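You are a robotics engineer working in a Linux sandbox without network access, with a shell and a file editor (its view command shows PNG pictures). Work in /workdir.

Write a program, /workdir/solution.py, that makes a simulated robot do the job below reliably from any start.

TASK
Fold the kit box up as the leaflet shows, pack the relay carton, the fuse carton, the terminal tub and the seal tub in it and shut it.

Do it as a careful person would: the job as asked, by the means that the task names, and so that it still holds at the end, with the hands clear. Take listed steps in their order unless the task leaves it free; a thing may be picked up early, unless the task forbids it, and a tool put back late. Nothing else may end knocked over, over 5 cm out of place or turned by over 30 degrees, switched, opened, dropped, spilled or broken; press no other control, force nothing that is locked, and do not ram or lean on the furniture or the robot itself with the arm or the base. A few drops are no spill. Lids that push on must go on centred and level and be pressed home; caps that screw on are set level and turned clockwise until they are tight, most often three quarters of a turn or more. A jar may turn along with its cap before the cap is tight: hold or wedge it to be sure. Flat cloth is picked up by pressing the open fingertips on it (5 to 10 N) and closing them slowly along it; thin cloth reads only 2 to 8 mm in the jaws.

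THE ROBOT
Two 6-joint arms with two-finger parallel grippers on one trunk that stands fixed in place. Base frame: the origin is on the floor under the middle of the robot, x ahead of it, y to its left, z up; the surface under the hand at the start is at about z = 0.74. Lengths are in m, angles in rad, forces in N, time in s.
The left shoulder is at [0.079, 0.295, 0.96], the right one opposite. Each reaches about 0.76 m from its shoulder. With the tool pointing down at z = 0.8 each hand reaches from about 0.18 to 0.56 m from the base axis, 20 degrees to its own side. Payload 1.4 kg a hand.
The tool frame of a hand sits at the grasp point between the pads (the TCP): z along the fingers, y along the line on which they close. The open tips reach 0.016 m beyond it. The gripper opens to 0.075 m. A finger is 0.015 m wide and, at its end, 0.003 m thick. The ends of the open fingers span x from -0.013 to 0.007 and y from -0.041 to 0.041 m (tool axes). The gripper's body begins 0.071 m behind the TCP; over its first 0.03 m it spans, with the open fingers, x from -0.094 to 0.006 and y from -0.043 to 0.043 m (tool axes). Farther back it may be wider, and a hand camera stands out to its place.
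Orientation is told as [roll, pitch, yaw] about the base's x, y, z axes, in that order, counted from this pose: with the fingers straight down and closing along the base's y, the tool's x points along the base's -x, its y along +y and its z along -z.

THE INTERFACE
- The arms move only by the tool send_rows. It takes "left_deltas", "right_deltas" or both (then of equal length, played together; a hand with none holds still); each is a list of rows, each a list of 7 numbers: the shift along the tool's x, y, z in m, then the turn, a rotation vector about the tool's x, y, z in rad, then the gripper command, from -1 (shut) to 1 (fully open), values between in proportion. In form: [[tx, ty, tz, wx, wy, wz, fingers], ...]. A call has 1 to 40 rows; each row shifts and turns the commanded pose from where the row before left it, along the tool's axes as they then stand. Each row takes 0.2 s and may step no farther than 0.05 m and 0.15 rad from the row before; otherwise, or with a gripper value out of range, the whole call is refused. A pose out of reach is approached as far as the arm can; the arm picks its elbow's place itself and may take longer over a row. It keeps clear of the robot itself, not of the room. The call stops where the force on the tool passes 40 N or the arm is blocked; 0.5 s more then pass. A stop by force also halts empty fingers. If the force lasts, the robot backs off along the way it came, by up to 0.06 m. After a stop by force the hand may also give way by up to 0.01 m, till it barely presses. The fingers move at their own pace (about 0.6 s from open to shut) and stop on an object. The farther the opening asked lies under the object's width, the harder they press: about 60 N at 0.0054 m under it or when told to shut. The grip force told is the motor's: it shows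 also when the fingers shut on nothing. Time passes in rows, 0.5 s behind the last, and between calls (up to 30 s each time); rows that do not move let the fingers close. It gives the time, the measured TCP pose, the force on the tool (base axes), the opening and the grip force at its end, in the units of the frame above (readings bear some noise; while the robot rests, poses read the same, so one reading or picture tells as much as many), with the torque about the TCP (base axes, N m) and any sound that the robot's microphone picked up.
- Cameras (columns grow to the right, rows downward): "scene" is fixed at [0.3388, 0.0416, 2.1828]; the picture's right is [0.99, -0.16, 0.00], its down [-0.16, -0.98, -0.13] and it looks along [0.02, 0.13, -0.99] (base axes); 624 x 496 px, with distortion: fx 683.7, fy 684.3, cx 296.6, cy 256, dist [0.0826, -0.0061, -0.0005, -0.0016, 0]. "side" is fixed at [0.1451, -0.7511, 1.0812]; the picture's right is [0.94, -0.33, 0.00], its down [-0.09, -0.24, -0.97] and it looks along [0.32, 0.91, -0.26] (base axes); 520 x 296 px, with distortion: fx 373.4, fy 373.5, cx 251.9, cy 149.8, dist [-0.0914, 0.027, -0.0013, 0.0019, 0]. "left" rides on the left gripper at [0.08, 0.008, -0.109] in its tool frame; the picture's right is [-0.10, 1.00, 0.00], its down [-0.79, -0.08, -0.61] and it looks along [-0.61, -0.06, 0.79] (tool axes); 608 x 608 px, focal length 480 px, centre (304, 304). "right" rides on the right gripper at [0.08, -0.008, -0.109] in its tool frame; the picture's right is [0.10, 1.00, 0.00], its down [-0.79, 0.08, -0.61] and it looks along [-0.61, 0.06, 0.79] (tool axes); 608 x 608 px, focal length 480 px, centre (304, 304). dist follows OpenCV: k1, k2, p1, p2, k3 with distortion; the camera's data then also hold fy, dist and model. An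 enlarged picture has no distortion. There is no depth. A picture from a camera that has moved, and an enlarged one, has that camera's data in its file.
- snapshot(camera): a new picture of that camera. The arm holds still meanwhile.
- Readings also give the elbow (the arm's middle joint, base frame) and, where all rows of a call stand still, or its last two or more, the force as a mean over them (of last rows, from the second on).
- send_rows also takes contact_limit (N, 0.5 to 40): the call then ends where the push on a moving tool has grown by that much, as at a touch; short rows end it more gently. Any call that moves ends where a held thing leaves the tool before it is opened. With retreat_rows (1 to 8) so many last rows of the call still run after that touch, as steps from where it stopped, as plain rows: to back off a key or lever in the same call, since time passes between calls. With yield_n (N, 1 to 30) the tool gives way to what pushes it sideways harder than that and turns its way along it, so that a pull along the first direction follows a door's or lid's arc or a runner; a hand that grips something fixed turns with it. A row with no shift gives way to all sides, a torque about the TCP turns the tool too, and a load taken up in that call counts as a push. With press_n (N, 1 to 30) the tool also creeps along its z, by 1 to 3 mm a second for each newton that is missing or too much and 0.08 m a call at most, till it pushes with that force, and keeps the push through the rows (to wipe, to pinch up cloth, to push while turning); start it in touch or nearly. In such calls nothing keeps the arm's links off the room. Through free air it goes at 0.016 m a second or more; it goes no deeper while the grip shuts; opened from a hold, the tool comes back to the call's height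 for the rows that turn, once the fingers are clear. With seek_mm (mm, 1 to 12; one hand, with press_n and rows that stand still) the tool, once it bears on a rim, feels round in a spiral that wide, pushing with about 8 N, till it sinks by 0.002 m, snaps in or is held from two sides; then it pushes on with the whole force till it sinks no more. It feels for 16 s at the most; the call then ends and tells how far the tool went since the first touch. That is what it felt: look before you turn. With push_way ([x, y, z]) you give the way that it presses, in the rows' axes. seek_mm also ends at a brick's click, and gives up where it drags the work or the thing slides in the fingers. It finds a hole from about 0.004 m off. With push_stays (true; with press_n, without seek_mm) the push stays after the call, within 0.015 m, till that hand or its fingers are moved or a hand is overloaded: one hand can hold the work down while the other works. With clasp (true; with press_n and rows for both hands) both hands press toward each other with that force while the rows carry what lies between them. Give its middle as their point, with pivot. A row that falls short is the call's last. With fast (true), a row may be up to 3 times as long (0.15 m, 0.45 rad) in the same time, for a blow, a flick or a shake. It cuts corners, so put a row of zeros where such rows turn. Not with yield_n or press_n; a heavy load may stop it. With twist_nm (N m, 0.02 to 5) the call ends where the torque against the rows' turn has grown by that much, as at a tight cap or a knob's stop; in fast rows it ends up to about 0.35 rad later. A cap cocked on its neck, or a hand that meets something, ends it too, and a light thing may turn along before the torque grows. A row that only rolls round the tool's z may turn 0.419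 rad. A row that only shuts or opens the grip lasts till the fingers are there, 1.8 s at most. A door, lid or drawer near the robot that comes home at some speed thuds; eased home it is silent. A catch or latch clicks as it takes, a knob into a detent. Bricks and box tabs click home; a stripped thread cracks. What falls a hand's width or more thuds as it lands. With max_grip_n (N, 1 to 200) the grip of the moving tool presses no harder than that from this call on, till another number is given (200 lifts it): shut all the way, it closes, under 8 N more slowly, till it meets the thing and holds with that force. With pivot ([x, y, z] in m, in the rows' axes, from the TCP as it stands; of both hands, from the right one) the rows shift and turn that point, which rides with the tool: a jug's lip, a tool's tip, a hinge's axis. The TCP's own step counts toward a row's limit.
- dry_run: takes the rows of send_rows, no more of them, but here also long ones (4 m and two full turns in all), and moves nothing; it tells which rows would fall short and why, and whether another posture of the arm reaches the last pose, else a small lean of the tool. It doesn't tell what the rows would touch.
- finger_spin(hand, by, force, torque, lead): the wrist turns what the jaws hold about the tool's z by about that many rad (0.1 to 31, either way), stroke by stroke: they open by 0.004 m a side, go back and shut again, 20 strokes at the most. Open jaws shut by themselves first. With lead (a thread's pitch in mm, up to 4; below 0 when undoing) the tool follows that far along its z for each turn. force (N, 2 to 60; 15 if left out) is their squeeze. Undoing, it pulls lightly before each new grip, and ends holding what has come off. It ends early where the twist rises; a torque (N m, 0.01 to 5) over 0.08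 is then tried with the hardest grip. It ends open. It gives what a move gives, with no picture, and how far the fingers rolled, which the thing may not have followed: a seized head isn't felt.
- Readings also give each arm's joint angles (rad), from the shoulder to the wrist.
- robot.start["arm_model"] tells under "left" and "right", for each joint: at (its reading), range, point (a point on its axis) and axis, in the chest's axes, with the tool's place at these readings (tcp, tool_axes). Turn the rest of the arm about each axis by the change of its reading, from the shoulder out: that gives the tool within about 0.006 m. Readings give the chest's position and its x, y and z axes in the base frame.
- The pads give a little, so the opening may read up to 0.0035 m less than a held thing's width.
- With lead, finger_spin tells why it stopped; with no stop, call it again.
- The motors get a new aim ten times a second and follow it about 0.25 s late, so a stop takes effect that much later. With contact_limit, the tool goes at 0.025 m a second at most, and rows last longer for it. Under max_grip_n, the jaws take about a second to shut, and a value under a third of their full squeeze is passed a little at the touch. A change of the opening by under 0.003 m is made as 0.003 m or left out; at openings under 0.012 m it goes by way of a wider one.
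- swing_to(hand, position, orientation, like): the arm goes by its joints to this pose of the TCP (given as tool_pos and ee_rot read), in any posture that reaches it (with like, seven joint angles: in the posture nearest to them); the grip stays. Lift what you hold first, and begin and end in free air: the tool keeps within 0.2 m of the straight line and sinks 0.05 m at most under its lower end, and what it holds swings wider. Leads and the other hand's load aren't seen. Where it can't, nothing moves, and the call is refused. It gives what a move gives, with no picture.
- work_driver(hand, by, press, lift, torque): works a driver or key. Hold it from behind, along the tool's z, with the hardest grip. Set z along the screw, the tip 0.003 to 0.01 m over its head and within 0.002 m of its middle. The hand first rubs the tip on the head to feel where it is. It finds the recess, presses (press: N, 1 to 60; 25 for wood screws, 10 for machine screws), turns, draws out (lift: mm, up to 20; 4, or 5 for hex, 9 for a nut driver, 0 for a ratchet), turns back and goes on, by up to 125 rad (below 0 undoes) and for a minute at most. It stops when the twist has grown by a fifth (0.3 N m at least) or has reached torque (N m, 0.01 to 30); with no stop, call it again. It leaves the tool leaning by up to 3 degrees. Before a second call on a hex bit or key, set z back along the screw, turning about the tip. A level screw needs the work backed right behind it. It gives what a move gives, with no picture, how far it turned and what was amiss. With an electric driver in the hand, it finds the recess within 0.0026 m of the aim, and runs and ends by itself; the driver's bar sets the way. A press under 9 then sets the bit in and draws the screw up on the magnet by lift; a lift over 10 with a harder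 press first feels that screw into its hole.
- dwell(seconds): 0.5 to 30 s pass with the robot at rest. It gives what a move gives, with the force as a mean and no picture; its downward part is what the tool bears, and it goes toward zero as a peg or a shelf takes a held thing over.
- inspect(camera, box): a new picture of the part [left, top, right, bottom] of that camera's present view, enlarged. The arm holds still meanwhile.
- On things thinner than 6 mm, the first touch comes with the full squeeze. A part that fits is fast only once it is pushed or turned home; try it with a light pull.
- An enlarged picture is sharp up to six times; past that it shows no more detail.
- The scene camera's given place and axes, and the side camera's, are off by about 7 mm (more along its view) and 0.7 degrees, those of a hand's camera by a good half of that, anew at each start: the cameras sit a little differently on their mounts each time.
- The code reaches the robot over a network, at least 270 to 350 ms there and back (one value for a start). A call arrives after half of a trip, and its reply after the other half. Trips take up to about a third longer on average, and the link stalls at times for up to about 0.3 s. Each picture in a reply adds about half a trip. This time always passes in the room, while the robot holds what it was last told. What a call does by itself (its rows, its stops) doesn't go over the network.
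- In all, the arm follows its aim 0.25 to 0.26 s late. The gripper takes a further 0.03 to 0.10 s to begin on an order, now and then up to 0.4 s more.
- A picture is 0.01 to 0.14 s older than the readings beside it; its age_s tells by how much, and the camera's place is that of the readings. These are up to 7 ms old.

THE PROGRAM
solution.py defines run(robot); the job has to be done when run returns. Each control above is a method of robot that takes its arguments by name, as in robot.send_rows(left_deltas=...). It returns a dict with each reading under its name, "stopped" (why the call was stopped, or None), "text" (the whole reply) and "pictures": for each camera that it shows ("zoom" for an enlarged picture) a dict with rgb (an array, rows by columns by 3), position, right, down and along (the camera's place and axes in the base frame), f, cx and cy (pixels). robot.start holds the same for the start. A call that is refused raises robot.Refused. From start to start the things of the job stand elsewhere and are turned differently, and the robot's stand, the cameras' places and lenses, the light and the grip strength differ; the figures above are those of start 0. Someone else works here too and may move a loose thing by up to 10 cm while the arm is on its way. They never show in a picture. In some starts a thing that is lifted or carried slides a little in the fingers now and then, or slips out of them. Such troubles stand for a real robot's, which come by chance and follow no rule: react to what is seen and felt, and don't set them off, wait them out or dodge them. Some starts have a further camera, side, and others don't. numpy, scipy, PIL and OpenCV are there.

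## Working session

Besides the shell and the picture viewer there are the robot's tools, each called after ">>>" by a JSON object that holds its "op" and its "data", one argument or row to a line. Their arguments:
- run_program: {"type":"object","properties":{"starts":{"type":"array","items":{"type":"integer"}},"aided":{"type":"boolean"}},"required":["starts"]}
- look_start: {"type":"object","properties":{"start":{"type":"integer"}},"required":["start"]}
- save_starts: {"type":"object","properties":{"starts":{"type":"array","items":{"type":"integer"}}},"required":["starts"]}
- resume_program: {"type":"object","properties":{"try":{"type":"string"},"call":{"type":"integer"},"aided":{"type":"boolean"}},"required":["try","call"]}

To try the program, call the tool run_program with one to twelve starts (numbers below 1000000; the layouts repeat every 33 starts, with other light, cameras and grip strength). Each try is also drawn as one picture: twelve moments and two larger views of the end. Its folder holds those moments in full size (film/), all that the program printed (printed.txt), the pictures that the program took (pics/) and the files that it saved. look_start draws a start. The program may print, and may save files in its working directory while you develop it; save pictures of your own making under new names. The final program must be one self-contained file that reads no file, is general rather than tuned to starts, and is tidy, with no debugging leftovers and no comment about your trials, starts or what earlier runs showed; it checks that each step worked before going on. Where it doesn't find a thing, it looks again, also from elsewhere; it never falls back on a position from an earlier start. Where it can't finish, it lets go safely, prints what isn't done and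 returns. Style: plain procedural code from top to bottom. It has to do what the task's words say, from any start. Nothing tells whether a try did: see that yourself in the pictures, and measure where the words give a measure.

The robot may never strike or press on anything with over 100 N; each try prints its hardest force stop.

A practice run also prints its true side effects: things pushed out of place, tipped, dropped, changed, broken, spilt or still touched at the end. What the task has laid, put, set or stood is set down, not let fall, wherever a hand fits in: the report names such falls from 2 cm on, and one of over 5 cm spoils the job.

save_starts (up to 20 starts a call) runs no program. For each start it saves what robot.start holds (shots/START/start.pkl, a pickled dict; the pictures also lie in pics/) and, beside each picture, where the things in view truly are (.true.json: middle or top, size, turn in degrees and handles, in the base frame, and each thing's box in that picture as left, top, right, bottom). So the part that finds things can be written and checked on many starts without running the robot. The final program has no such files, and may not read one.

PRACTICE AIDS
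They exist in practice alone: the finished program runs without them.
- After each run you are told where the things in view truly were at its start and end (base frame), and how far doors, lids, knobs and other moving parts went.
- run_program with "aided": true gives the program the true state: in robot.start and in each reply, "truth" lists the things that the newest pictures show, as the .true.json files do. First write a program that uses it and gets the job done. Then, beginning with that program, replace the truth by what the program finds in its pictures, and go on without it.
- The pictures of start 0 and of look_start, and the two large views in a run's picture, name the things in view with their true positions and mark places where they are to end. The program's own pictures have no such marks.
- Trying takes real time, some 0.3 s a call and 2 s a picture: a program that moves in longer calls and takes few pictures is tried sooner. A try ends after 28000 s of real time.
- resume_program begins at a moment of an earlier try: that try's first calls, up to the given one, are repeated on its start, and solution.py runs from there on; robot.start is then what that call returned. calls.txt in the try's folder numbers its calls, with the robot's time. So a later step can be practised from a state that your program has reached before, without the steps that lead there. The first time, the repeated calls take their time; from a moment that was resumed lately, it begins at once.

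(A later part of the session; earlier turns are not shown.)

View /tmp/e.png

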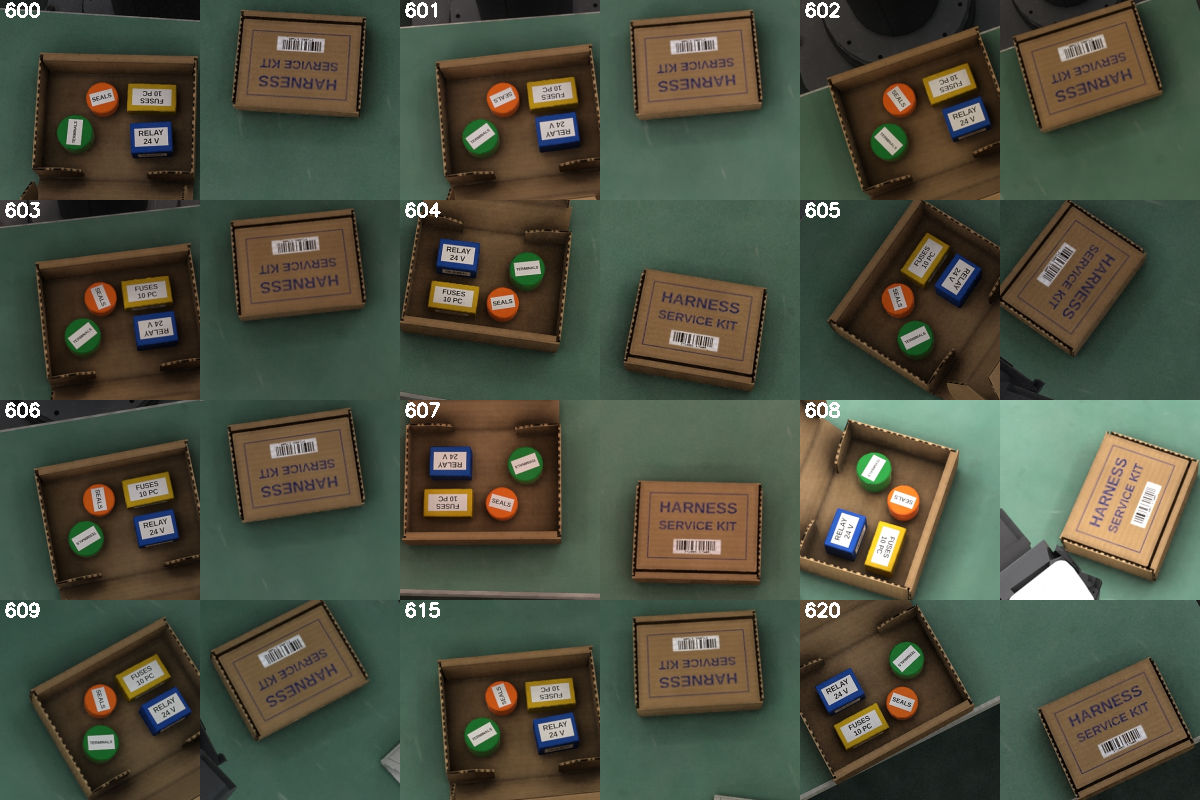

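```bash
cd /workdir && md5sum solution.py; head -5 runs/111_start608/calls.txt | cut -c1-200; cut -d' ' -f2- runs/111_start608/calls.txt | sed -E 's/[0-9.]+//g' | sort | uniq -c | sort -rn | head
```

```text
cbb19f8b99bec6d883e98d51d7c51fec  solution.py
1 3.2 s send_rows
2 6.4 s send_rows
3 6.7 s snapshot
4 7.2 s snapshot
5 8.0 s inspect
    561  s send_rows
    135  s snapshot
    126  s inspect
     21  s dwell
      4  s swing_to
```

>>> {"op": "run_program", "data": {
  "starts": [610,611,612,613,614,616,617,618,619,621,622,623]
}}

```text
start 610: the program ran to its end; ended at 1237 s after 549 calls; force stops 0; side effects: none; picture: runs/112_start610/film.png
truly, at the start (base frame, m): kit box middle [0.447, -0.102, 0.741], turned -82.0 degrees; relay carton middle [0.556, 0.115, 0.755], turned 125.0 degrees; kit box inside top [0.449, -0.102, 0.743], turned -82.0 degrees; fuse carton middle [0.442, 0.126, 0.75], turned -156.0 degrees; terminal tub middle [0.388, -0.416, 0.753], turned 151.0 degrees; seal tub middle [0.458, -0.302, 0.751], turned 13.0 degrees; kit box right front ear middle [0.372, -0.221, 0.741], turned to -0.0 degrees (shut 90.0, open 0.0); kit box inner wall middle [0.31, -0.12, 0.741], turned to -0.0 degrees (shut 90.0, open 0.0); kit box wall top middle [0.335, -0.117, 0.741], turned to -0.0 degrees (shut 90.0, open 0.0); kit box front wall middle [0.359, -0.113, 0.741], turned to -0.0 degrees (shut 90.0, open 0.0); kit box right side middle [0.461, -0.209, 0.741], turned to 0.0 degrees (shut 90.0, open 0.0); kit box left front ear middle [0.343, -0.007, 0.741], turned to -0.0 degrees (shut 90.0, open 0.0); kit box right back ear middle [0.548, -0.197, 0.741], turned to 0.0 degrees (shut 90.0, open 0.0); kit box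 back wall middle [0.534, -0.09, 0.741], turned to -0.0 degrees (shut 90.0, open 0.0); kit box left side middle [0.433, 0.005, 0.741], turned to 0.0 degrees (shut 90.0, open 0.0); kit box right lid wing middle [0.632, -0.176, 0.741], turned to 0.0 degrees (shut 90.0, open 0.0)
truly, at the end (base frame, m): kit box middle [0.37, 0.009, 0.741], turned -90.0 degrees; relay carton middle [0.391, 0.047, 0.758], turned 90.0 degrees; kit box inside top [0.372, 0.009, 0.743], turned -90.0 degrees; fuse carton middle [0.345, 0.042, 0.753], turned 89.0 degrees; terminal tub middle [0.391, -0.038, 0.756], turned 1.0 degrees; seal tub middle [0.347, -0.012, 0.754], turned 9.0 degrees; kit box left front ear middle [0.307, 0.069, 0.763], turned to 89.5 degrees (shut 90.0, open 0.0); kit box right front ear middle [0.307, -0.051, 0.763], turned to 89.5 degrees (shut 90.0, open 0.0); kit box left side middle [0.371, 0.096, 0.763], turned to 89.1 degrees (shut 90.0, open 0.0); kit box left lid wing middle [0.375, 0.089, 0.769], turned to 98.5 degrees (shut 90.0, open 0.0); kit box right side middle [0.37, -0.078, 0.763], turned to 89.1 degrees (shut 90.0, open 0.0); kit box right lid wing middle [0.375, -0.071, 0.768], turned to 96.3 degrees (shut 90.0, open 0.0); kit box wall top middle [0.307, 0.009, 0.785], turned to 89.1 degrees (shut 90.0, open 0.0); kit box front wall middle [0.304, 0.009, 0.763], turned to 89.3 degrees (shut 90.0, open 0.0); kit box lid flap middle [0.315, 0.009, 0.767], turned to 86.4 degrees (shut 90.0, open 0.0); kit box inner wall middle [0.311, 0.009, 0.763], turned to 90.0 degrees (shut 90.0, open 0.0)
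truly, parts that move: kit box right front ear turns from 90 (shut) to 0 (open) degrees: -0 at the start, -23.9 to 148.7 on the way, 89.5 at the end; kit box inner wall turns from 90 (shut) to 0 (open) degrees: -0 at the start, -0 to 109.9 on the way, 90 at the end; kit box wall top turns from 90 (shut) to 0 (open) degrees: -0 at the start, -0 to 98.3 on the way, 89.1 at the end; kit box front wall turns from 90 (shut) to 0 (open) degrees: -0 at the start, -0 to 91.1 on the way, 89.3 at the end; kit box right side turns from 90 (shut) to 0 (open) degrees: 0 at the start, 0 to 144.5 on the way, 89.1 at the end; kit box left front ear turns from 90 (shut) to 0 (open) degrees: -0 at the start, -20.8 to 145.8 on the way, 89.5 at the end; kit box right back ear turns from 90 (shut) to 0 (open) degrees: 0 at the start, -23.9 to 153.6 on the way, 89.3 at the end; kit box back wall turns from 90 (shut) to 0 (open) degrees: -0 at the start, -1.3 to 90.6 on the way, 87.1 at the end
The box is folded, packed and shut.

start 611: the program ran to its end; ended at 1243 s after 520 calls; force stops 0; side effects: none; picture: runs/112_start611/film.png
truly, at the start (base frame, m): kit box middle [0.509, -0.171, 0.741], turned -92.0 degrees; relay carton middle [0.469, 0.066, 0.755], turned 62.0 degrees; kit box inside top [0.51, -0.171, 0.743], turned -92.0 degrees; fuse carton middle [0.34, 0.031, 0.75], turned 94.0 degrees; terminal tub middle [0.418, -0.348, 0.753], turned 27.0 degrees; seal tub middle [0.516, -0.498, 0.751], turned -157.0 degrees; kit box inner wall middle [0.371, -0.167, 0.741], turned to 0.0 degrees (shut 90.0, open 0.0); kit box right front ear middle [0.415, -0.276, 0.741], turned to -0.0 degrees (shut 90.0, open 0.0); kit box wall top middle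 [0.396, -0.168, 0.741], turned to -0.0 degrees (shut 90.0, open 0.0); kit box front wall middle [0.42, -0.169, 0.741], turned to -0.0 degrees (shut 90.0, open 0.0); kit box right side middle [0.506, -0.279, 0.741], turned to 0.0 degrees (shut 90.0, open 0.0); kit box left front ear middle [0.422, -0.061, 0.741], turned to -0.0 degrees (shut 90.0, open 0.0); kit box left side middle [0.512, -0.063, 0.741], turned to 0.0 degrees (shut 90.0, open 0.0); kit box right back ear middle [0.593, -0.282, 0.741], turned to 0.0 degrees (shut 90.0, open 0.0); kit box back wall middle [0.597, -0.174, 0.741], turned to -0.0 degrees (shut 90.0, open 0.0); kit box left back ear middle [0.599, -0.066, 0.741], turned to 0.0 degrees (shut 90.0, open 0.0)
truly, at the end (base frame, m): kit box middle [0.384, 0.009, 0.741], turned -89.0 degrees; relay carton middle [0.404, 0.05, 0.758], turned 92.0 degrees; kit box inside top [0.386, 0.009, 0.743], turned -89.0 degrees; fuse carton middle [0.359, 0.051, 0.753], turned 90.0 degrees; terminal tub middle [0.407, -0.036, 0.756], turned -35.0 degrees; seal tub middle [0.361, -0.01, 0.754], turned 53.0 degrees; kit box left front ear middle [0.32, 0.067, 0.763], turned to 89.5 degrees (shut 90.0, open 0.0); kit box right front ear middle [0.322, -0.052, 0.763], turned to 89.5 degrees (shut 90.0, open 0.0); kit box left side middle [0.383, 0.096, 0.763], turned to 89.1 degrees (shut 90.0, open 0.0); kit box left lid wing middle [0.387, 0.089, 0.769], turned to 96.4 degrees (shut 90.0, open 0.0); kit box right side middle [0.386, -0.078, 0.763], turned to 89.1 degrees (shut 90.0, open 0.0); kit box right lid wing middle [0.39, -0.071, 0.769], turned to 96.4 degrees (shut 90.0, open 0.0); kit box wall top middle [0.321, 0.008, 0.785], turned to 88.5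 degrees (shut 90.0, open 0.0); kit box front wall middle [0.317, 0.008, 0.763], turned to 89.3 degrees (shut 90.0, open 0.0); kit box lid flap middle [0.329, 0.008, 0.767], turned to 86.5 degrees (shut 90.0, open 0.0); kit box inner wall middle [0.324, 0.008, 0.764], turned to 90.6 degrees (shut 90.0, open 0.0)
truly, parts that move: kit box inner wall turns from 90 (shut) to 0 (open) degrees: 0 at the start, 0 to 109.6 on the way, 90.6 at the end; kit box right front ear turns from 90 (shut) to 0 (open) degrees: -0 at the start, -26.9 to 147.4 on the way, 89.5 at the end; kit box wall top turns from 90 (shut) to 0 (open) degrees: -0 at the start, -0 to 97.8 on the way, 88.5 at the end; kit box front wall turns from 90 (shut) to 0 (open) degrees: -0 at the start, -0 to 91.4 on the way, 89.3 at the end; kit box right side turns from 90 (shut) to 0 (open) degrees: 0 at the start, -0.1 to 145.6 on the way, 89.1 at the end; kit box left front ear turns from 90 (shut) to 0 (open) degrees: -0 at the start, -15.5 to 149.2 on the way, 89.5 at the end; kit box left side turns from 90 (shut) to 0 (open) degrees: 0 at the start, -0.4 to 141.6 on the way, 89.1 at the end; kit box right back ear turns from 90 (shut) to 0 (open) degrees: 0 at the start, -26.9 to 154.3 on the way, 89.3 at the end
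The box is folded, packed and shut.

start 612: the program ran to its end; ended at 1405 s after 604 calls; force stops 0; side effects: none; picture: runs/112_start612/film.png
truly, at the start (base frame, m): kit box middle [0.511, -0.034, 0.741], turned 72.0 degrees; relay carton middle [0.543, 0.194, 0.755], turned 133.0 degrees; kit box inside top [0.51, -0.033, 0.743], turned 72.0 degrees; fuse carton middle [0.495, 0.266, 0.75], turned -152.0 degrees; terminal tub middle [0.584, -0.355, 0.753], turned -117.0 degrees; seal tub middle [0.489, -0.255, 0.751], turned -57.0 degrees; kit box right lid wing middle [0.376, 0.113, 0.741], turned to 0.0 degrees (shut 90.0, open 0.0); kit box right back ear middle [0.461, 0.096, 0.741], turned to 0.0 degrees (shut 90.0, open 0.0)
truly, at the end (base frame, m): kit box middle [0.386, 0.009, 0.741], turned -90.0 degrees; relay carton middle [0.408, 0.047, 0.758], turned 90.0 degrees; kit box inside top [0.388, 0.009, 0.743], turned -90.0 degrees; fuse carton middle [0.362, 0.044, 0.753], turned 89.0 degrees; terminal tub middle [0.408, -0.036, 0.756], turned 95.0 degrees; seal tub middle [0.363, -0.008, 0.754], turned -135.0 degrees; kit box left front ear middle [0.323, 0.068, 0.763], turned to 89.5 degrees (shut 90.0, open 0.0); kit box left side middle [0.386, 0.095, 0.763], turned to 89.1 degrees (shut 90.0, open 0.0); kit box right front ear middle [0.323, -0.051, 0.763], turned to 89.5 degrees (shut 90.0, open 0.0); kit box left lid wing middle [0.391, 0.089, 0.769], turned to 96.2 degrees (shut 90.0, open 0.0); kit box right side middle [0.386, -0.078, 0.763], turned to 89.1 degrees (shut 90.0, open 0.0); kit box right lid wing middle [0.391, -0.072, 0.768], turned to 94.3 degrees (shut 90.0, open 0.0); kit box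 wall top middle [0.323, 0.008, 0.785], turned to 89.3 degrees (shut 90.0, open 0.0); kit box front wall middle [0.319, 0.008, 0.763], turned to 89.3 degrees (shut 90.0, open 0.0); kit box lid flap middle [0.331, 0.008, 0.767], turned to 86.5 degrees (shut 90.0, open 0.0); kit box inner wall middle [0.326, 0.008, 0.763], turned to 89.8 degrees (shut 90.0, open 0.0)
truly, parts that move: kit box right lid wing turns from 90 (shut) to 0 (open) degrees: 0 at the start, 0 to 163.5 on the way, 94.3 at the end; kit box right back ear turns from 90 (shut) to 0 (open) degrees: 0 at the start, -21.3 to 155.5 on the way, 89.3 at the end; kit box lid flap turns from 90 (shut) to 0 (open) degrees: -0 at the start, -1.4 to 116.8 on the way, 86.5 at the end; kit box lid turns from 90 (shut) to 0 (open) degrees: -0 at the start, -0 to 93 on the way, 93 at the end; kit box back wall turns from 90 (shut) to 0 (open) degrees: -0 at the start, -0.4 to 90.6 on the way, 87.1 at the end; kit box left lid wing turns from 90 (shut) to 0 (open) degrees: 0 at the start, 0 to 165.3 on the way, 96.2 at the end; kit box left back ear turns from 90 (shut) to 0 (open) degrees: 0 at the start, -23.3 to 154.5 on the way, 89.3 at the end; kit box left side turns from 90 (shut) to 0 (open) degrees: 0 at the start, -0.1 to 144.3 on the way, 89.1 at the end
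The box is folded, packed and shut.

start 613: the program ran to its end; ended at 1198 s after 521 calls; force stops 0; side effects: none; picture: runs/112_start613/film.png
truly, at the start (base frame, m): kit box middle [0.405, -0.037, 0.741], turned -110.0 degrees; relay carton middle [0.34, 0.198, 0.755], turned 150.0 degrees; kit box inside top [0.407, -0.038, 0.743], turned -110.0 degrees; fuse carton middle [0.485, 0.197, 0.75], turned 159.0 degrees; terminal tub middle [0.308, -0.235, 0.753], turned -166.0 degrees; seal tub middle [0.402, -0.244, 0.751], turned 77.0 degrees; kit box right side middle [0.368, -0.139, 0.741], turned to 0.0 degrees (shut 90.0, open 0.0); kit box right back ear middle [0.45, -0.169, 0.741], turned to 0.0 degrees (shut 90.0, open 0.0); kit box right front ear middle [0.283, -0.107, 0.741], turned to -0.0 degrees (shut 90.0, open 0.0); kit box back wall middle [0.488, -0.068, 0.741], turned to -0.0 degrees (shut 90.0, open 0.0); kit box inner wall middle [0.276, 0.01, 0.741], turned to -0.0 degrees (shut 90.0, open 0.0); kit box front wall middle [0.323, -0.007, 0.741], turned to -0.0 degrees (shut 90.0, open 0.0); kit box wall top middle [0.299, 0.002, 0.741], turned to -0.0 degrees (shut 90.0, open 0.0); kit box right lid wing middle [0.534, -0.19, 0.741], turned to 0.0 degrees (shut 90.0, open 0.0); kit box left front ear middle [0.358, 0.095, 0.741], turned to -0.0 degrees (shut 90.0, open 0.0); kit box lid middle [0.566, -0.097, 0.741], turned to -0.0 degrees (shut 90.0, open 0.0)
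truly, at the end (base frame, m): kit box middle [0.377, 0.011, 0.741], turned -89.0 degrees; relay carton middle [0.398, 0.05, 0.758], turned 92.0 degrees; kit box inside top [0.378, 0.011, 0.743], turned -89.0 degrees; fuse carton middle [0.352, 0.047, 0.753], turned 91.0 degrees; terminal tub middle [0.397, -0.03, 0.756], turned 89.0 degrees; seal tub middle [0.352, -0.009, 0.754], turned -4.0 degrees; kit box left front ear middle [0.312, 0.07, 0.763], turned to 89.5 degrees (shut 90.0, open 0.0); kit box left side middle [0.375, 0.098, 0.763], turned to 89.1 degrees (shut 90.0, open 0.0); kit box left lid wing middle [0.38, 0.092, 0.769], turned to 94.0 degrees (shut 90.0, open 0.0); kit box right front ear middle [0.314, -0.049, 0.763], turned to 89.5 degrees (shut 90.0, open 0.0); kit box right side middle [0.378, -0.075, 0.763], turned to 89.1 degrees (shut 90.0, open 0.0); kit box right lid wing middle [0.382, -0.07, 0.769], turned to 92.4 degrees (shut 90.0, open 0.0); kit box wall top middle [0.313, 0.01, 0.785], turned to 88.3 degrees (shut 90.0, open 0.0); kit box front wall middle [0.31, 0.01, 0.763], turned to 89.3 degrees (shut 90.0, open 0.0); kit box lid flap middle [0.321, 0.011, 0.767], turned to 86.5 degrees (shut 90.0, open 0.0); kit box inner wall middle [0.317, 0.01, 0.764], turned to 90.7 degrees (shut 90.0, open 0.0)
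truly, parts that move: kit box right side turns from 90 (shut) to 0 (open) degrees: 0 at the start, 0 to 143.7 on the way, 89.1 at the end; kit box right back ear turns from 90 (shut) to 0 (open) degrees: 0 at the start, -21.5 to 157.9 on the way, 89.3 at the end; kit box right front ear turns from 90 (shut) to 0 (open) degrees: -0 at the start, -21.6 to 148.9 on the way, 89.5 at the end; kit box back wall turns from 90 (shut) to 0 (open) degrees: -0 at the start, -0.4 to 90.7 on the way, 87.1 at the end; kit box inner wall turns from 90 (shut) to 0 (open) degrees: -0 at the start, -0 to 108.8 on the way, 90.7 at the end; kit box front wall turns from 90 (shut) to 0 (open) degrees: -0 at the start, -0 to 91.4 on the way, 89.3 at the end; kit box wall top turns from 90 (shut) to 0 (open) degrees: -0 at the start, -0 to 98.1 on the way, 88.3 at the end; kit box right lid wing turns from 90 (shut) to 0 (open) degrees: 0 at the start, 0 to 165.4 on the way, 92.4 at the end
The box is folded, packed and shut.

start 614: the program ran to its end; ended at 1266 s after 549 calls; force stops 0; side effects: none; picture: runs/112_start614/film.png
truly, at the start (base frame, m): kit box middle [0.426, 0.176, 0.741], turned -131.0 degrees; relay carton middle [0.456, 0.409, 0.755], turned 14.0 degrees; kit box inside top [0.427, 0.175, 0.743], turned -131.0 degrees; fuse carton middle [0.321, 0.402, 0.75], turned -65.0 degrees; terminal tub middle [0.479, -0.131, 0.753], turned 123.0 degrees; seal tub middle [0.584, -0.093, 0.751], turned -56.0 degrees; kit box inner wall middle [0.321, 0.266, 0.741], turned to 0.0 degrees (shut 90.0, open 0.0); kit box wall top middle [0.34, 0.25, 0.741], turned to -0.0 degrees (shut 90.0, open 0.0); kit box front wall middle [0.359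, 0.234, 0.741], turned to -0.0 degrees (shut 90.0, open 0.0); kit box right front ear middle [0.287, 0.153, 0.741], turned to -0.0 degrees (shut 90.0, open 0.0); kit box left front ear middle [0.428, 0.317, 0.741], turned to -0.0 degrees (shut 90.0, open 0.0); kit box right side middle [0.355, 0.094, 0.741], turned to 0.0 degrees (shut 90.0, open 0.0); kit box left side middle [0.496, 0.258, 0.741], turned to 0.0 degrees (shut 90.0, open 0.0); kit box back wall middle [0.492, 0.118, 0.741], turned to -0.0 degrees (shut 90.0, open 0.0); kit box right back ear middle [0.421, 0.037, 0.741], turned to 0.0 degrees (shut 90.0, open 0.0); kit box left back ear middle [0.562, 0.2, 0.741], turned to 0.0 degrees (shut 90.0, open 0.0)
truly, at the end (base frame, m): kit box middle [0.383, 0.014, 0.741], turned -90.0 degrees; relay carton middle [0.406, 0.052, 0.758], turned -90.0 degrees; kit box inside top [0.385, 0.014, 0.743], turned -90.0 degrees; fuse carton middle [0.356, 0.053, 0.753], turned -90.0 degrees; terminal tub middle [0.403, -0.032, 0.756], turned 6.0 degrees; seal tub middle [0.36, -0.006, 0.754], turned 103.0 degrees; kit box left front ear middle [0.32, 0.074, 0.763], turned to 89.5 degrees (shut 90.0, open 0.0); kit box right front ear middle [0.32, -0.045, 0.763], turned to 89.5 degrees (shut 90.0, open 0.0); kit box left side middle [0.384, 0.101, 0.763], turned to 89.1 degrees (shut 90.0, open 0.0); kit box right side middle [0.383, -0.073, 0.763], turned to 89.1 degrees (shut 90.0, open 0.0); kit box left lid wing middle [0.388, 0.094, 0.769], turned to 97.4 degrees (shut 90.0, open 0.0); kit box right lid wing middle [0.387, -0.067, 0.768], turned to 91.5 degrees (shut 90.0, open 0.0); kit box wall top middle [0.32, 0.015, 0.785], turned to 88.4 degrees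 (shut 90.0, open 0.0); kit box front wall middle [0.317, 0.015, 0.763], turned to 89.3 degrees (shut 90.0, open 0.0); kit box lid flap middle [0.328, 0.015, 0.767], turned to 86.8 degrees (shut 90.0, open 0.0); kit box inner wall middle [0.324, 0.015, 0.764], turned to 90.7 degrees (shut 90.0, open 0.0)
truly, parts that move: kit box inner wall turns from 90 (shut) to 0 (open) degrees: 0 at the start, 0 to 111.2 on the way, 90.7 at the end; kit box wall top turns from 90 (shut) to 0 (open) degrees: -0 at the start, -0 to 98.3 on the way, 88.4 at the end; kit box front wall turns from 90 (shut) to 0 (open) degrees: -0 at the start, -0 to 91.9 on the way, 89.3 at the end; kit box right front ear turns from 90 (shut) to 0 (open) degrees: -0 at the start, -21.6 to 143.9 on the way, 89.5 at the end; kit box left front ear turns from 90 (shut) to 0 (open) degrees: -0 at the start, -17.5 to 145.5 on the way, 89.5 at the end; kit box right side turns from 90 (shut) to 0 (open) degrees: 0 at the start, 0 to 143.7 on the way, 89.1 at the end; kit box left side turns from 90 (shut) to 0 (open) degrees: 0 at the start, 0 to 142.2 on the way, 89.1 at the end; kit box back wall turns from 90 (shut) to 0 (open) degrees: -0 at the start, -0.5 to 90.6 on the way, 87.4 at the end
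The box is folded, packed and shut.

start 616: the program ran to its end; ended at 1264 s after 553 calls; force stops 0; side effects: none; picture: runs/112_start616/film.png
truly, at the start (base frame, m): kit box middle [0.318, -0.168, 0.741], turned -92.0 degrees; relay carton middle [0.382, 0.103, 0.755], turned -36.0 degrees; kit box inside top [0.32, -0.168, 0.743], turned -92.0 degrees; fuse carton middle [0.232, 0.05, 0.75], turned -104.0 degrees; terminal tub middle [0.25, -0.416, 0.753], turned 47.0 degrees; seal tub middle [0.489, -0.402, 0.751], turned -142.0 degrees; kit box left front ear middle [0.231, -0.058, 0.741], turned to -0.0 degrees (shut 90.0, open 0.0); kit box left side middle [0.321, -0.06, 0.741], turned to 0.0 degrees (shut 90.0, open 0.0); kit box left back ear middle [0.409, -0.062, 0.741], turned to 0.0 degrees (shut 90.0, open 0.0); kit box front wall middle [0.23, -0.166, 0.741], turned to -0.0 degrees (shut 90.0, open 0.0); kit box wall top middle [0.205, -0.165, 0.741], turned to -0.0 degrees (shut 90.0, open 0.0); kit box inner wall middle [0.181, -0.164, 0.741], turned to 0.0 degrees (shut 90.0, open 0.0); kit box right side middle [0.315, -0.276, 0.741], turned to 0.0 degrees (shut 90.0, open 0.0); kit box right front ear middle [0.225, -0.273, 0.741], turned to -0.0 degrees (shut 90.0, open 0.0); kit box back wall middle [0.407, -0.17, 0.741], turned to -0.0 degrees (shut 90.0, open 0.0); kit box right back ear middle [0.403, -0.278, 0.741], turned to 0.0 degrees (shut 90.0, open 0.0)
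truly, at the end (base frame, m): kit box middle [0.391, -0.001, 0.741], turned -93.0 degrees; relay carton middle [0.417, 0.037, 0.758], turned -90.0 degrees; kit box inside top [0.393, -0.001, 0.743], turned -93.0 degrees; fuse carton middle [0.371, 0.036, 0.753], turned -93.0 degrees; terminal tub middle [0.409, -0.049, 0.756], turned -151.0 degrees; seal tub middle [0.366, -0.023, 0.754], turned 122.0 degrees; kit box left front ear middle [0.33, 0.061, 0.763], turned to 89.5 degrees (shut 90.0, open 0.0); kit box right front ear middle [0.325, -0.058, 0.763], turned to 89.5 degrees (shut 90.0, open 0.0); kit box right side middle [0.387, -0.088, 0.763], turned to 89.2 degrees (shut 90.0, open 0.0); kit box left side middle [0.395, 0.086, 0.763], turned to 89.2 degrees (shut 90.0, open 0.0); kit box right lid wing middle [0.392, -0.083, 0.768], turned to 92.0 degrees (shut 90.0, open 0.0); kit box left lid wing middle [0.399, 0.079, 0.768], turned to 96.6 degrees (shut 90.0, open 0.0); kit box wall top middle [0.327, 0.002, 0.785], turned to 89.5 degrees (shut 90.0, open 0.0); kit box front wall middle [0.324, 0.002, 0.763], turned to 89.3 degrees (shut 90.0, open 0.0); kit box inner wall middle [0.331, 0.002, 0.763], turned to 89.6 degrees (shut 90.0, open 0.0); kit box lid flap middle [0.336, 0.001, 0.767], turned to 86.4 degrees (shut 90.0, open 0.0)
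truly, parts that move: kit box left front ear turns from 90 (shut) to 0 (open) degrees: -0 at the start, -22.9 to 146.9 on the way, 89.5 at the end; kit box left side turns from 90 (shut) to 0 (open) degrees: 0 at the start, 0 to 144.2 on the way, 89.2 at the end; kit box left back ear turns from 90 (shut) to 0 (open) degrees: 0 at the start, -22.9 to 155.5 on the way, 89.3 at the end; kit box front wall turns from 90 (shut) to 0 (open) degrees: -0 at the start, -0 to 91 on the way, 89.3 at the end; kit box wall top turns from 90 (shut) to 0 (open) degrees: -0 at the start, -0 to 97.7 on the way, 89.5 at the end; kit box inner wall turns from 90 (shut) to 0 (open) degrees: 0 at the start, 0 to 109.8 on the way, 89.6 at the end; kit box right side turns from 90 (shut) to 0 (open) degrees: 0 at the start, -0.1 to 144.3 on the way, 89.2 at the end; kit box right front ear turns from 90 (shut) to 0 (open) degrees: -0 at the start, -23.4 to 143.5 on the way, 89.5 at the end
The box is folded, packed and shut.

start 617: the program ran to its end; ended at 1160 s after 495 calls; force stops 0; side effects: none; picture: runs/112_start617/film.png
truly, at the start (base frame, m): kit box middle [0.423, 0.029, 0.741], turned -113.0 degrees; relay carton middle [0.249, 0.201, 0.755], turned -45.0 degrees; kit box inside top [0.424, 0.029, 0.743], turned -113.0 degrees; fuse carton middle [0.412, 0.371, 0.75], turned 13.0 degrees; terminal tub middle [0.438, -0.219, 0.753], turned 116.0 degrees; seal tub middle [0.313, -0.192, 0.751], turned 69.0 degrees; kit box right front ear middle [0.298, -0.035, 0.741], turned to -0.0 degrees (shut 90.0, open 0.0); kit box inner wall middle [0.296, 0.083, 0.741], turned to 0.0 degrees (shut 90.0, open 0.0); kit box wall top middle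 [0.319, 0.073, 0.741], turned to -0.0 degrees (shut 90.0, open 0.0); kit box right side middle [0.381, -0.07, 0.741], turned to 0.0 degrees (shut 90.0, open 0.0); kit box left front ear middle [0.381, 0.164, 0.741], turned to -0.0 degrees (shut 90.0, open 0.0); kit box front wall middle [0.341, 0.064, 0.741], turned to -0.0 degrees (shut 90.0, open 0.0); kit box left side middle [0.465, 0.129, 0.741], turned to 0.0 degrees (shut 90.0, open 0.0); kit box right back ear middle [0.462, -0.104, 0.741], turned to 0.0 degrees (shut 90.0, open 0.0); kit box back wall middle [0.504, -0.005, 0.741], turned to -0.0 degrees (shut 90.0, open 0.0); kit box left back ear middle [0.545, 0.095, 0.741], turned to 0.0 degrees (shut 90.0, open 0.0)
truly, at the end (base frame, m): kit box middle [0.379, 0.014, 0.741], turned -90.0 degrees; relay carton middle [0.401, 0.052, 0.758], turned -90.0 degrees; kit box inside top [0.38, 0.014, 0.743], turned -90.0 degrees; fuse carton middle [0.354, 0.049, 0.753], turned -90.0 degrees; terminal tub middle [0.401, -0.033, 0.756], turned 39.0 degrees; seal tub middle [0.356, -0.008, 0.754], turned -57.0 degrees; kit box left front ear middle [0.315, 0.073, 0.763], turned to 89.5 degrees (shut 90.0, open 0.0); kit box left side middle [0.378, 0.1, 0.763], turned to 89.1 degrees (shut 90.0, open 0.0); kit box right front ear middle [0.316, -0.047, 0.763], turned to 89.5 degrees (shut 90.0, open 0.0); kit box left lid wing middle [0.383, 0.094, 0.768], turned to 97.4 degrees (shut 90.0, open 0.0); kit box right side middle [0.379, -0.073, 0.763], turned to 89.1 degrees (shut 90.0, open 0.0); kit box right lid wing middle [0.384, -0.066, 0.768], turned to 96.8 degrees (shut 90.0, open 0.0); kit box wall top middle [0.315, 0.013, 0.785], turned to 89.4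 degrees (shut 90.0, open 0.0); kit box front wall middle [0.312, 0.013, 0.763], turned to 89.3 degrees (shut 90.0, open 0.0); kit box lid flap middle [0.323, 0.013, 0.767], turned to 86.4 degrees (shut 90.0, open 0.0); kit box inner wall middle [0.319, 0.013, 0.763], turned to 89.7 degrees (shut 90.0, open 0.0)
truly, parts that move: kit box right front ear turns from 90 (shut) to 0 (open) degrees: -0 at the start, -25.3 to 148.8 on the way, 89.5 at the end; kit box inner wall turns from 90 (shut) to 0 (open) degrees: 0 at the start, 0 to 110.5 on the way, 89.7 at the end; kit box wall top turns from 90 (shut) to 0 (open) degrees: -0 at the start, -0 to 98.3 on the way, 89.4 at the end; kit box right side turns from 90 (shut) to 0 (open) degrees: 0 at the start, 0 to 145 on the way, 89.1 at the end; kit box left front ear turns from 90 (shut) to 0 (open) degrees: -0 at the start, -27.9 to 149.6 on the way, 89.5 at the end; kit box front wall turns from 90 (shut) to 0 (open) degrees: -0 at the start, -0 to 91.3 on the way, 89.3 at the end; kit box left side turns from 90 (shut) to 0 (open) degrees: 0 at the start, -0.1 to 146.4 on the way, 89.1 at the end; kit box right back ear turns from 90 (shut) to 0 (open) degrees: 0 at the start, -25.3 to 156.7 on the way, 89.3 at the end
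The box is folded, packed and shut.

start 618: the program ran to its end; ended at 1194 s after 513 calls; force stops 0; side effects: none; picture: runs/112_start618/film.png
truly, at the start (base frame, m): kit box middle [0.393, 0.037, 0.741], turned -81.0 degrees; relay carton middle [0.569, 0.239, 0.755], turned -139.0 degrees; kit box inside top [0.395, 0.038, 0.743], turned -81.0 degrees; fuse carton middle [0.562, 0.323, 0.75], turned -135.0 degrees; terminal tub middle [0.363, -0.221, 0.753], turned -41.0 degrees; seal tub middle [0.435, -0.215, 0.751], turned 36.0 degrees
truly, at the end (base frame, m): kit box middle [0.384, 0.006, 0.741], turned -89.0 degrees; relay carton middle [0.405, 0.043, 0.758], turned 91.0 degrees; kit box inside top [0.386, 0.006, 0.743], turned -89.0 degrees; fuse carton middle [0.36, 0.044, 0.753], turned 91.0 degrees; terminal tub middle [0.406, -0.037, 0.756], turned 125.0 degrees; seal tub middle [0.362, -0.014, 0.754], turned -126.0 degrees; kit box left front ear middle [0.32, 0.065, 0.763], turned to 89.5 degrees (shut 90.0, open 0.0); kit box right front ear middle [0.321, -0.054, 0.763], turned to 89.5 degrees (shut 90.0, open 0.0); kit box left side middle [0.383, 0.093, 0.763], turned to 89.1 degrees (shut 90.0, open 0.0); kit box left lid wing middle [0.388, 0.086, 0.769], turned to 97.4 degrees (shut 90.0, open 0.0); kit box right side middle [0.385, -0.081, 0.763], turned to 89.1 degrees (shut 90.0, open 0.0); kit box right lid wing middle [0.389, -0.074, 0.769], turned to 97.9 degrees (shut 90.0, open 0.0); kit box wall top middle [0.32, 0.005, 0.785], turned to 88.3 degrees (shut 90.0, open 0.0); kit box front wall middle [0.317, 0.005, 0.763], turned to 89.3 degrees (shut 90.0, open 0.0); kit box lid flap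 middle [0.329, 0.006, 0.767], turned to 86.6 degrees (shut 90.0, open 0.0); kit box inner wall middle [0.324, 0.005, 0.764], turned to 90.7 degrees (shut 90.0, open 0.0)
truly, parts that move: kit box left front ear turns from 90 (shut) to 0 (open) degrees: -0 at the start, -19.1 to 140.9 on the way, 89.5 at the end; kit box left side turns from 90 (shut) to 0 (open) degrees: 0 at the start, 0 to 142.8 on the way, 89.1 at the end; kit box inner wall turns from 90 (shut) to 0 (open) degrees: -0 at the start, -0 to 109.6 on the way, 90.7 at the end; kit box wall top turns from 90 (shut) to 0 (open) degrees: -0 at the start, -0 to 98 on the way, 88.3 at the end; kit box left back ear turns from 90 (shut) to 0 (open) degrees: 0 at the start, -19.1 to 155.6 on the way, 89.3 at the end; kit box front wall turns from 90 (shut) to 0 (open) degrees: -0 at the start, -0 to 91.9 on the way, 89.3 at the end; kit box left lid wing turns from 90 (shut) to 0 (open) degrees: 0 at the start, 0 to 167.4 on the way, 97.4 at the end; kit box back wall turns from 90 (shut) to 0 (open) degrees: -0 at the start, -0.4 to 90.6 on the way, 87.1 at the end
The box is folded, packed and shut.

start 619: the program ran to its end; ended at 1146 s after 495 calls; force stops 0; side effects: none; picture: runs/112_start619/film.png
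truly, at the start (base frame, m): kit box middle [0.471, 0.041, 0.741], turned -94.0 degrees; relay carton middle [0.504, 0.287, 0.755], turned 21.0 degrees; kit box inside top [0.473, 0.041, 0.743], turned -94.0 degrees; fuse carton middle [0.42, 0.232, 0.75], turned 161.0 degrees; terminal tub middle [0.626, -0.196, 0.753], turned 57.0 degrees; seal tub middle [0.54, -0.163, 0.751], turned 83.0 degrees; kit box left front ear middle [0.389, 0.156, 0.741], turned to -0.0 degrees (shut 90.0, open 0.0); kit box inner wall middle [0.334, 0.052, 0.741], turned to 0.0 degrees (shut 90.0, open 0.0); kit box wall top middle [0.358, 0.05, 0.741], turned to -0.0 degrees (shut 90.0, open 0.0); kit box front wall middle [0.383, 0.048, 0.741], turned to -0.0 degrees (shut 90.0, open 0.0); kit box left side middle [0.479, 0.149, 0.741], turned to 0.0 degrees (shut 90.0, open 0.0); kit box right front ear middle [0.373, -0.06, 0.741], turned to -0.0 degrees (shut 90.0, open 0.0); kit box left back ear middle [0.566, 0.142, 0.741], turned to 0.0 degrees (shut 90.0, open 0.0); kit box right side middle [0.463, -0.066, 0.741], turned to 0.0 degrees (shut 90.0, open 0.0); kit box back wall middle [0.559, 0.035, 0.741], turned to -0.0 degrees (shut 90.0, open 0.0); kit box right back ear middle [0.55, -0.073, 0.741], turned to 0.0 degrees (shut 90.0, open 0.0)
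truly, at the end (base frame, m): kit box middle [0.378, 0.01, 0.741], turned -89.0 degrees; relay carton middle [0.398, 0.047, 0.758], turned -88.0 degrees; kit box inside top [0.379, 0.01, 0.743], turned -89.0 degrees; fuse carton middle [0.35, 0.043, 0.753], turned 90.0 degrees; terminal tub middle [0.398, -0.035, 0.756], turned -131.0 degrees; seal tub middle [0.356, -0.01, 0.754], turned -66.0 degrees; kit box left front ear middle [0.314, 0.069, 0.763], turned to 89.5 degrees (shut 90.0, open 0.0); kit box left side middle [0.377, 0.097, 0.763], turned to 89.1 degrees (shut 90.0, open 0.0); kit box left lid wing middle [0.381, 0.091, 0.769], turned to 95.7 degrees (shut 90.0, open 0.0); kit box right front ear middle [0.315, -0.05, 0.763], turned to 89.5 degrees (shut 90.0, open 0.0); kit box right side middle [0.379, -0.077, 0.763], turned to 89.1 degrees (shut 90.0, open 0.0); kit box right lid wing middle [0.383, -0.071, 0.769], turned to 92.3 degrees (shut 90.0, open 0.0); kit box wall top middle [0.314, 0.009, 0.785], turned to 88.4 degrees (shut 90.0, open 0.0); kit box front wall middle [0.311, 0.009, 0.763], turned to 89.3 degrees (shut 90.0, open 0.0); kit box lid flap middle [0.323, 0.009, 0.767], turned to 86.5 degrees (shut 90.0, open 0.0); kit box inner wall middle [0.318, 0.009, 0.764], turned to 90.7 degrees (shut 90.0, open 0.0)
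truly, parts that move: kit box left front ear turns from 90 (shut) to 0 (open) degrees: -0 at the start, -26.2 to 143.2 on the way, 89.5 at the end; kit box inner wall turns from 90 (shut) to 0 (open) degrees: 0 at the start, 0 to 110.1 on the way, 90.7 at the end; kit box wall top turns from 90 (shut) to 0 (open) degrees: -0 at the start, -0 to 97.2 on the way, 88.4 at the end; kit box front wall turns from 90 (shut) to 0 (open) degrees: -0 at the start, -0 to 92 on the way, 89.3 at the end; kit box left side turns from 90 (shut) to 0 (open) degrees: 0 at the start, 0 to 145.4 on the way, 89.1 at the end; kit box right front ear turns from 90 (shut) to 0 (open) degrees: -0 at the start, -22.2 to 148.9 on the way, 89.5 at the end; kit box left back ear turns from 90 (shut) to 0 (open) degrees: 0 at the start, -26.2 to 156.4 on the way, 89.3 at the end; kit box right side turns from 90 (shut) to 0 (open) degrees: 0 at the start, 0 to 143.9 on the way, 89.1 at the end
The box is folded, packed and shut.

start 621: the program ran to its end; ended at 1311 s after 559 calls; force stops 0; side effects: none; picture: runs/112_start621/film.png
truly, at the start (base frame, m): kit box middle [0.465, -0.22, 0.741], turned -90.0 degrees; relay carton middle [0.461, 0.196, 0.755], turned -62.0 degrees; kit box inside top [0.467, -0.22, 0.743], turned -90.0 degrees; fuse carton middle [0.349, 0.018, 0.75], turned -109.0 degrees; terminal tub middle [0.41, -0.432, 0.753], turned 106.0 degrees; seal tub middle [0.274, -0.354, 0.751], turned -154.0 degrees; kit box right front ear middle [0.375, -0.329, 0.741], turned to -0.0 degrees (shut 90.0, open 0.0); kit box wall top middle [0.352, -0.221, 0.741], turned to -0.0 degrees (shut 90.0, open 0.0); kit box inner wall middle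 [0.327, -0.221, 0.741], turned to 0.0 degrees (shut 90.0, open 0.0); kit box front wall middle [0.377, -0.221, 0.741], turned to -0.0 degrees (shut 90.0, open 0.0); kit box right side middle [0.466, -0.329, 0.741], turned to 0.0 degrees (shut 90.0, open 0.0); kit box left front ear middle [0.374, -0.113, 0.741], turned to -0.0 degrees (shut 90.0, open 0.0); kit box right back ear middle [0.553, -0.328, 0.741], turned to 0.0 degrees (shut 90.0, open 0.0); kit box left side middle [0.464, -0.112, 0.741], turned to 0.0 degrees (shut 90.0, open 0.0); kit box back wall middle [0.553, -0.22, 0.741], turned to -0.0 degrees (shut 90.0, open 0.0); kit box left back ear middle [0.552, -0.112, 0.741], turned to 0.0 degrees (shut 90.0, open 0.0)
truly, at the end (base frame, m): kit box middle [0.37, -0.001, 0.741], turned -90.0 degrees; relay carton middle [0.394, 0.035, 0.758], turned -91.0 degrees; kit box inside top [0.372, -0.001, 0.743], turned -90.0 degrees; fuse carton middle [0.346, 0.032, 0.753], turned -91.0 degrees; terminal tub middle [0.39, -0.05, 0.756], turned -13.0 degrees; seal tub middle [0.347, -0.023, 0.754], turned 110.0 degrees; kit box left front ear middle [0.307, 0.059, 0.763], turned to 89.5 degrees (shut 90.0, open 0.0); kit box right front ear middle [0.306, -0.061, 0.763], turned to 89.5 degrees (shut 90.0, open 0.0); kit box left side middle [0.37, 0.085, 0.763], turned to 89.2 degrees (shut 90.0, open 0.0); kit box right side middle [0.37, -0.088, 0.763], turned to 89.2 degrees (shut 90.0, open 0.0); kit box left lid wing middle [0.375, 0.079, 0.768], turned to 96.1 degrees (shut 90.0, open 0.0); kit box right lid wing middle [0.374, -0.082, 0.768], turned to 96.4 degrees (shut 90.0, open 0.0); kit box wall top middle [0.306, -0.001, 0.785], turned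 to 88.6 degrees (shut 90.0, open 0.0); kit box front wall middle [0.303, -0.001, 0.763], turned to 89.3 degrees (shut 90.0, open 0.0); kit box inner wall middle [0.31, -0.001, 0.764], turned to 90.4 degrees (shut 90.0, open 0.0); kit box lid flap middle [0.315, -0.001, 0.766], turned to 85.9 degrees (shut 90.0, open 0.0)
truly, parts that move: kit box right front ear turns from 90 (shut) to 0 (open) degrees: -0 at the start, -21.2 to 147.4 on the way, 89.5 at the end; kit box wall top turns from 90 (shut) to 0 (open) degrees: -0 at the start, -0 to 98 on the way, 88.6 at the end; kit box inner wall turns from 90 (shut) to 0 (open) degrees: 0 at the start, 0 to 110.9 on the way, 90.4 at the end; kit box front wall turns from 90 (shut) to 0 (open) degrees: -0 at the start, -0 to 91.1 on the way, 89.3 at the end; kit box right side turns from 90 (shut) to 0 (open) degrees: 0 at the start, 0 to 143.5 on the way, 89.2 at the end; kit box left front ear turns from 90 (shut) to 0 (open) degrees: -0 at the start, -17.4 to 144.8 on the way, 89.5 at the end; kit box right back ear turns from 90 (shut) to 0 (open) degrees: 0 at the start, -21.2 to 154.5 on the way, 89.3 at the end; kit box left side turns from 90 (shut) to 0 (open) degrees: 0 at the start, -0.1 to 142.2 on the way, 89.2 at the end
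The box is folded, packed and shut.

start 622: the program ran to its end; ended at 1333 s after 603 calls; force stops 1, the hardest at 40 N; side effects: none; picture: runs/112_start622/film.png
truly, at the start (base frame, m): kit box middle [0.297, -0.1, 0.741], turned -95.0 degrees; relay carton middle [0.507, 0.176, 0.755], turned -149.0 degrees; kit box inside top [0.299, -0.1, 0.743], turned -95.0 degrees; fuse carton middle [0.341, 0.222, 0.75], turned -113.0 degrees; terminal tub middle [0.382, -0.38, 0.753], turned -134.0 degrees; seal tub middle [0.431, -0.295, 0.751], turned 36.0 degrees; kit box left side middle [0.306, 0.008, 0.741], turned to 0.0 degrees (shut 90.0, open 0.0); kit box left front ear middle [0.216, 0.016, 0.741], turned to -0.0 degrees (shut 90.0, open 0.0); kit box right side middle [0.288, -0.207, 0.741], turned to 0.0 degrees (shut 90.0, open 0.0); kit box left back ear middle [0.393, 0.001, 0.741], turned to 0.0 degrees (shut 90.0, open 0.0); kit box right back ear middle [0.375, -0.214, 0.741], turned to 0.0 degrees (shut 90.0, open 0.0); kit box front wall middle [0.209, -0.092, 0.741], turned to -0.0 degrees (shut 90.0, open 0.0); kit box wall top middle [0.184, -0.09, 0.741], turned to -0.0 degrees (shut 90.0, open 0.0); kit box right front ear middle [0.198, -0.2, 0.741], turned to -0.0 degrees (shut 90.0, open 0.0); kit box inner wall middle [0.16, -0.088, 0.741], turned to -0.0 degrees (shut 90.0, open 0.0); kit box back wall middle [0.385, -0.107, 0.741], turned to -0.0 degrees (shut 90.0, open 0.0)
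truly, at the end (base frame, m): kit box middle [0.378, -0.002, 0.741], turned -91.0 degrees; relay carton middle [0.402, 0.034, 0.758], turned 90.0 degrees; kit box inside top [0.38, -0.002, 0.743], turned -91.0 degrees; fuse carton middle [0.356, 0.037, 0.753], turned 89.0 degrees; terminal tub middle [0.397, -0.049, 0.756], turned 165.0 degrees; seal tub middle [0.354, -0.02, 0.754], turned -68.0 degrees; kit box right front ear middle [0.314, -0.061, 0.763], turned to 89.5 degrees (shut 90.0, open 0.0); kit box left side middle [0.379, 0.084, 0.763], turned to 89.1 degrees (shut 90.0, open 0.0); kit box right side middle [0.377, -0.089, 0.763], turned to 89.1 degrees (shut 90.0, open 0.0); kit box left lid wing middle [0.383, 0.077, 0.769], turned to 97.5 degrees (shut 90.0, open 0.0); kit box right lid wing middle [0.381, -0.083, 0.769], turned to 97.0 degrees (shut 90.0, open 0.0); kit box wall top middle [0.314, -0.002, 0.785], turned to 89.1 degrees (shut 90.0, open 0.0); kit box front wall middle [0.311, -0.002, 0.763], turned to 89.3 degrees (shut 90.0, open 0.0); kit box lid flap middle [0.323, -0.002, 0.768], turned to 86.6 degrees (shut 90.0, open 0.0); kit box inner wall middle [0.318, -0.002, 0.763], turned to 90.0 degrees (shut 90.0, open 0.0); kit box left back ear middle [0.442, 0.059, 0.763], turned to 89.3 degrees (shut 90.0, open 0.0)
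truly, parts that move: kit box left side turns from 90 (shut) to 0 (open) degrees: 0 at the start, -0.1 to 142.9 on the way, 89.1 at the end; kit box left front ear turns from 90 (shut) to 0 (open) degrees: -0 at the start, -19.5 to 141.7 on the way, 89.5 at the end; kit box right side turns from 90 (shut) to 0 (open) degrees: 0 at the start, 0 to 144.5 on the way, 89.1 at the end; kit box left back ear turns from 90 (shut) to 0 (open) degrees: 0 at the start, -19.4 to 156.3 on the way, 89.3 at the end; kit box right back ear turns from 90 (shut) to 0 (open) degrees: 0 at the start, -23.9 to 156.3 on the way, 89.3 at the end; kit box front wall turns from 90 (shut) to 0 (open) degrees: -0 at the start, -0 to 91 on the way, 89.3 at the end; kit box wall top turns from 90 (shut) to 0 (open) degrees: -0 at the start, -0 to 97.9 on the way, 89.1 at the end; kit box right front ear turns from 90 (shut) to 0 (open) degrees: -0 at the start, -23.9 to 146 on the way, 89.5 at the end
The box is folded, packed and shut.

start 623: the program ran to its end; ended at 1350 s after 579 calls; force stops 0; side effects: none; picture: runs/112_start623/film.png
truly, at the start (base frame, m): kit box middle [0.449, 0.027, 0.741], turned -107.0 degrees; relay carton middle [0.457, 0.205, 0.755], turned -33.0 degrees; kit box inside top [0.451, 0.026, 0.743], turned -107.0 degrees; fuse carton middle [0.367, 0.242, 0.75], turned -13.0 degrees; terminal tub middle [0.333, -0.176, 0.753], turned 36.0 degrees; seal tub middle [0.541, -0.216, 0.751], turned -82.0 degrees; kit box left front ear middle [0.395, 0.157, 0.741], turned to -0.0 degrees (shut 90.0, open 0.0); kit box inner wall middle [0.318, 0.067, 0.741], turned to -0.0 degrees (shut 90.0, open 0.0); kit box wall top middle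 [0.341, 0.06, 0.741], turned to -0.0 degrees (shut 90.0, open 0.0); kit box front wall middle [0.365, 0.053, 0.741], turned to -0.0 degrees (shut 90.0, open 0.0); kit box left side middle [0.481, 0.13, 0.741], turned to 0.0 degrees (shut 90.0, open 0.0); kit box left back ear middle [0.565, 0.104, 0.741], turned to 0.0 degrees (shut 90.0, open 0.0); kit box right front ear middle [0.331, -0.05, 0.741], turned to -0.0 degrees (shut 90.0, open 0.0); kit box back wall middle [0.534, 0.001, 0.741], turned to -0.0 degrees (shut 90.0, open 0.0); kit box right side middle [0.417, -0.077, 0.741], turned to 0.0 degrees (shut 90.0, open 0.0); kit box left lid wing middle [0.644, 0.069, 0.741], turned to 0.0 degrees (shut 90.0, open 0.0)
truly, at the end (base frame, m): kit box middle [0.373, 0.011, 0.741], turned -91.0 degrees; relay carton middle [0.395, 0.051, 0.758], turned -91.0 degrees; kit box inside top [0.375, 0.011, 0.743], turned -91.0 degrees; fuse carton middle [0.349, 0.05, 0.753], turned -92.0 degrees; terminal tub middle [0.393, -0.036, 0.756], turned -79.0 degrees; seal tub middle [0.348, -0.009, 0.754], turned -11.0 degrees; kit box left front ear middle [0.311, 0.071, 0.763], turned to 89.5 degrees (shut 90.0, open 0.0); kit box right front ear middle [0.308, -0.048, 0.763], turned to 89.5 degrees (shut 90.0, open 0.0); kit box left side middle [0.374, 0.097, 0.763], turned to 89.1 degrees (shut 90.0, open 0.0); kit box left lid wing middle [0.379, 0.091, 0.769], turned to 96.3 degrees (shut 90.0, open 0.0); kit box right side middle [0.371, -0.076, 0.763], turned to 89.1 degrees (shut 90.0, open 0.0); kit box right lid wing middle [0.376, -0.069, 0.769], turned to 98.6 degrees (shut 90.0, open 0.0); kit box wall top middle [0.309, 0.012, 0.785], turned to 88.7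 degrees (shut 90.0, open 0.0); kit box front wall middle [0.306, 0.012, 0.763], turned to 89.3 degrees (shut 90.0, open 0.0); kit box lid flap middle [0.318, 0.012, 0.767], turned to 86.5 degrees (shut 90.0, open 0.0); kit box inner wall middle [0.313, 0.012, 0.764], turned to 90.3 degrees (shut 90.0, open 0.0)
truly, parts that move: kit box left front ear turns from 90 (shut) to 0 (open) degrees: -0 at the start, -24.8 to 139.9 on the way, 89.5 at the end; kit box inner wall turns from 90 (shut) to 0 (open) degrees: -0 at the start, -0 to 110 on the way, 90.3 at the end; kit box wall top turns from 90 (shut) to 0 (open) degrees: -0 at the start, -0 to 98.4 on the way, 88.7 at the end; kit box front wall turns from 90 (shut) to 0 (open) degrees: -0 at the start, -0 to 97.6 on the way, 89.3 at the end; kit box left side turns from 90 (shut) to 0 (open) degrees: 0 at the start, 0 to 144.9 on the way, 89.1 at the end; kit box left back ear turns from 90 (shut) to 0 (open) degrees: 0 at the start, -24.8 to 153.7 on the way, 89.3 at the end; kit box right front ear turns from 90 (shut) to 0 (open) degrees: -0 at the start, -20.3 to 139.2 on the way, 89.5 at the end; kit box back wall turns from 90 (shut) to 0 (open) degrees: -0 at the start, -0.4 to 90.6 on the way, 87.1 at the end
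The box is folded, packed and shut.
```

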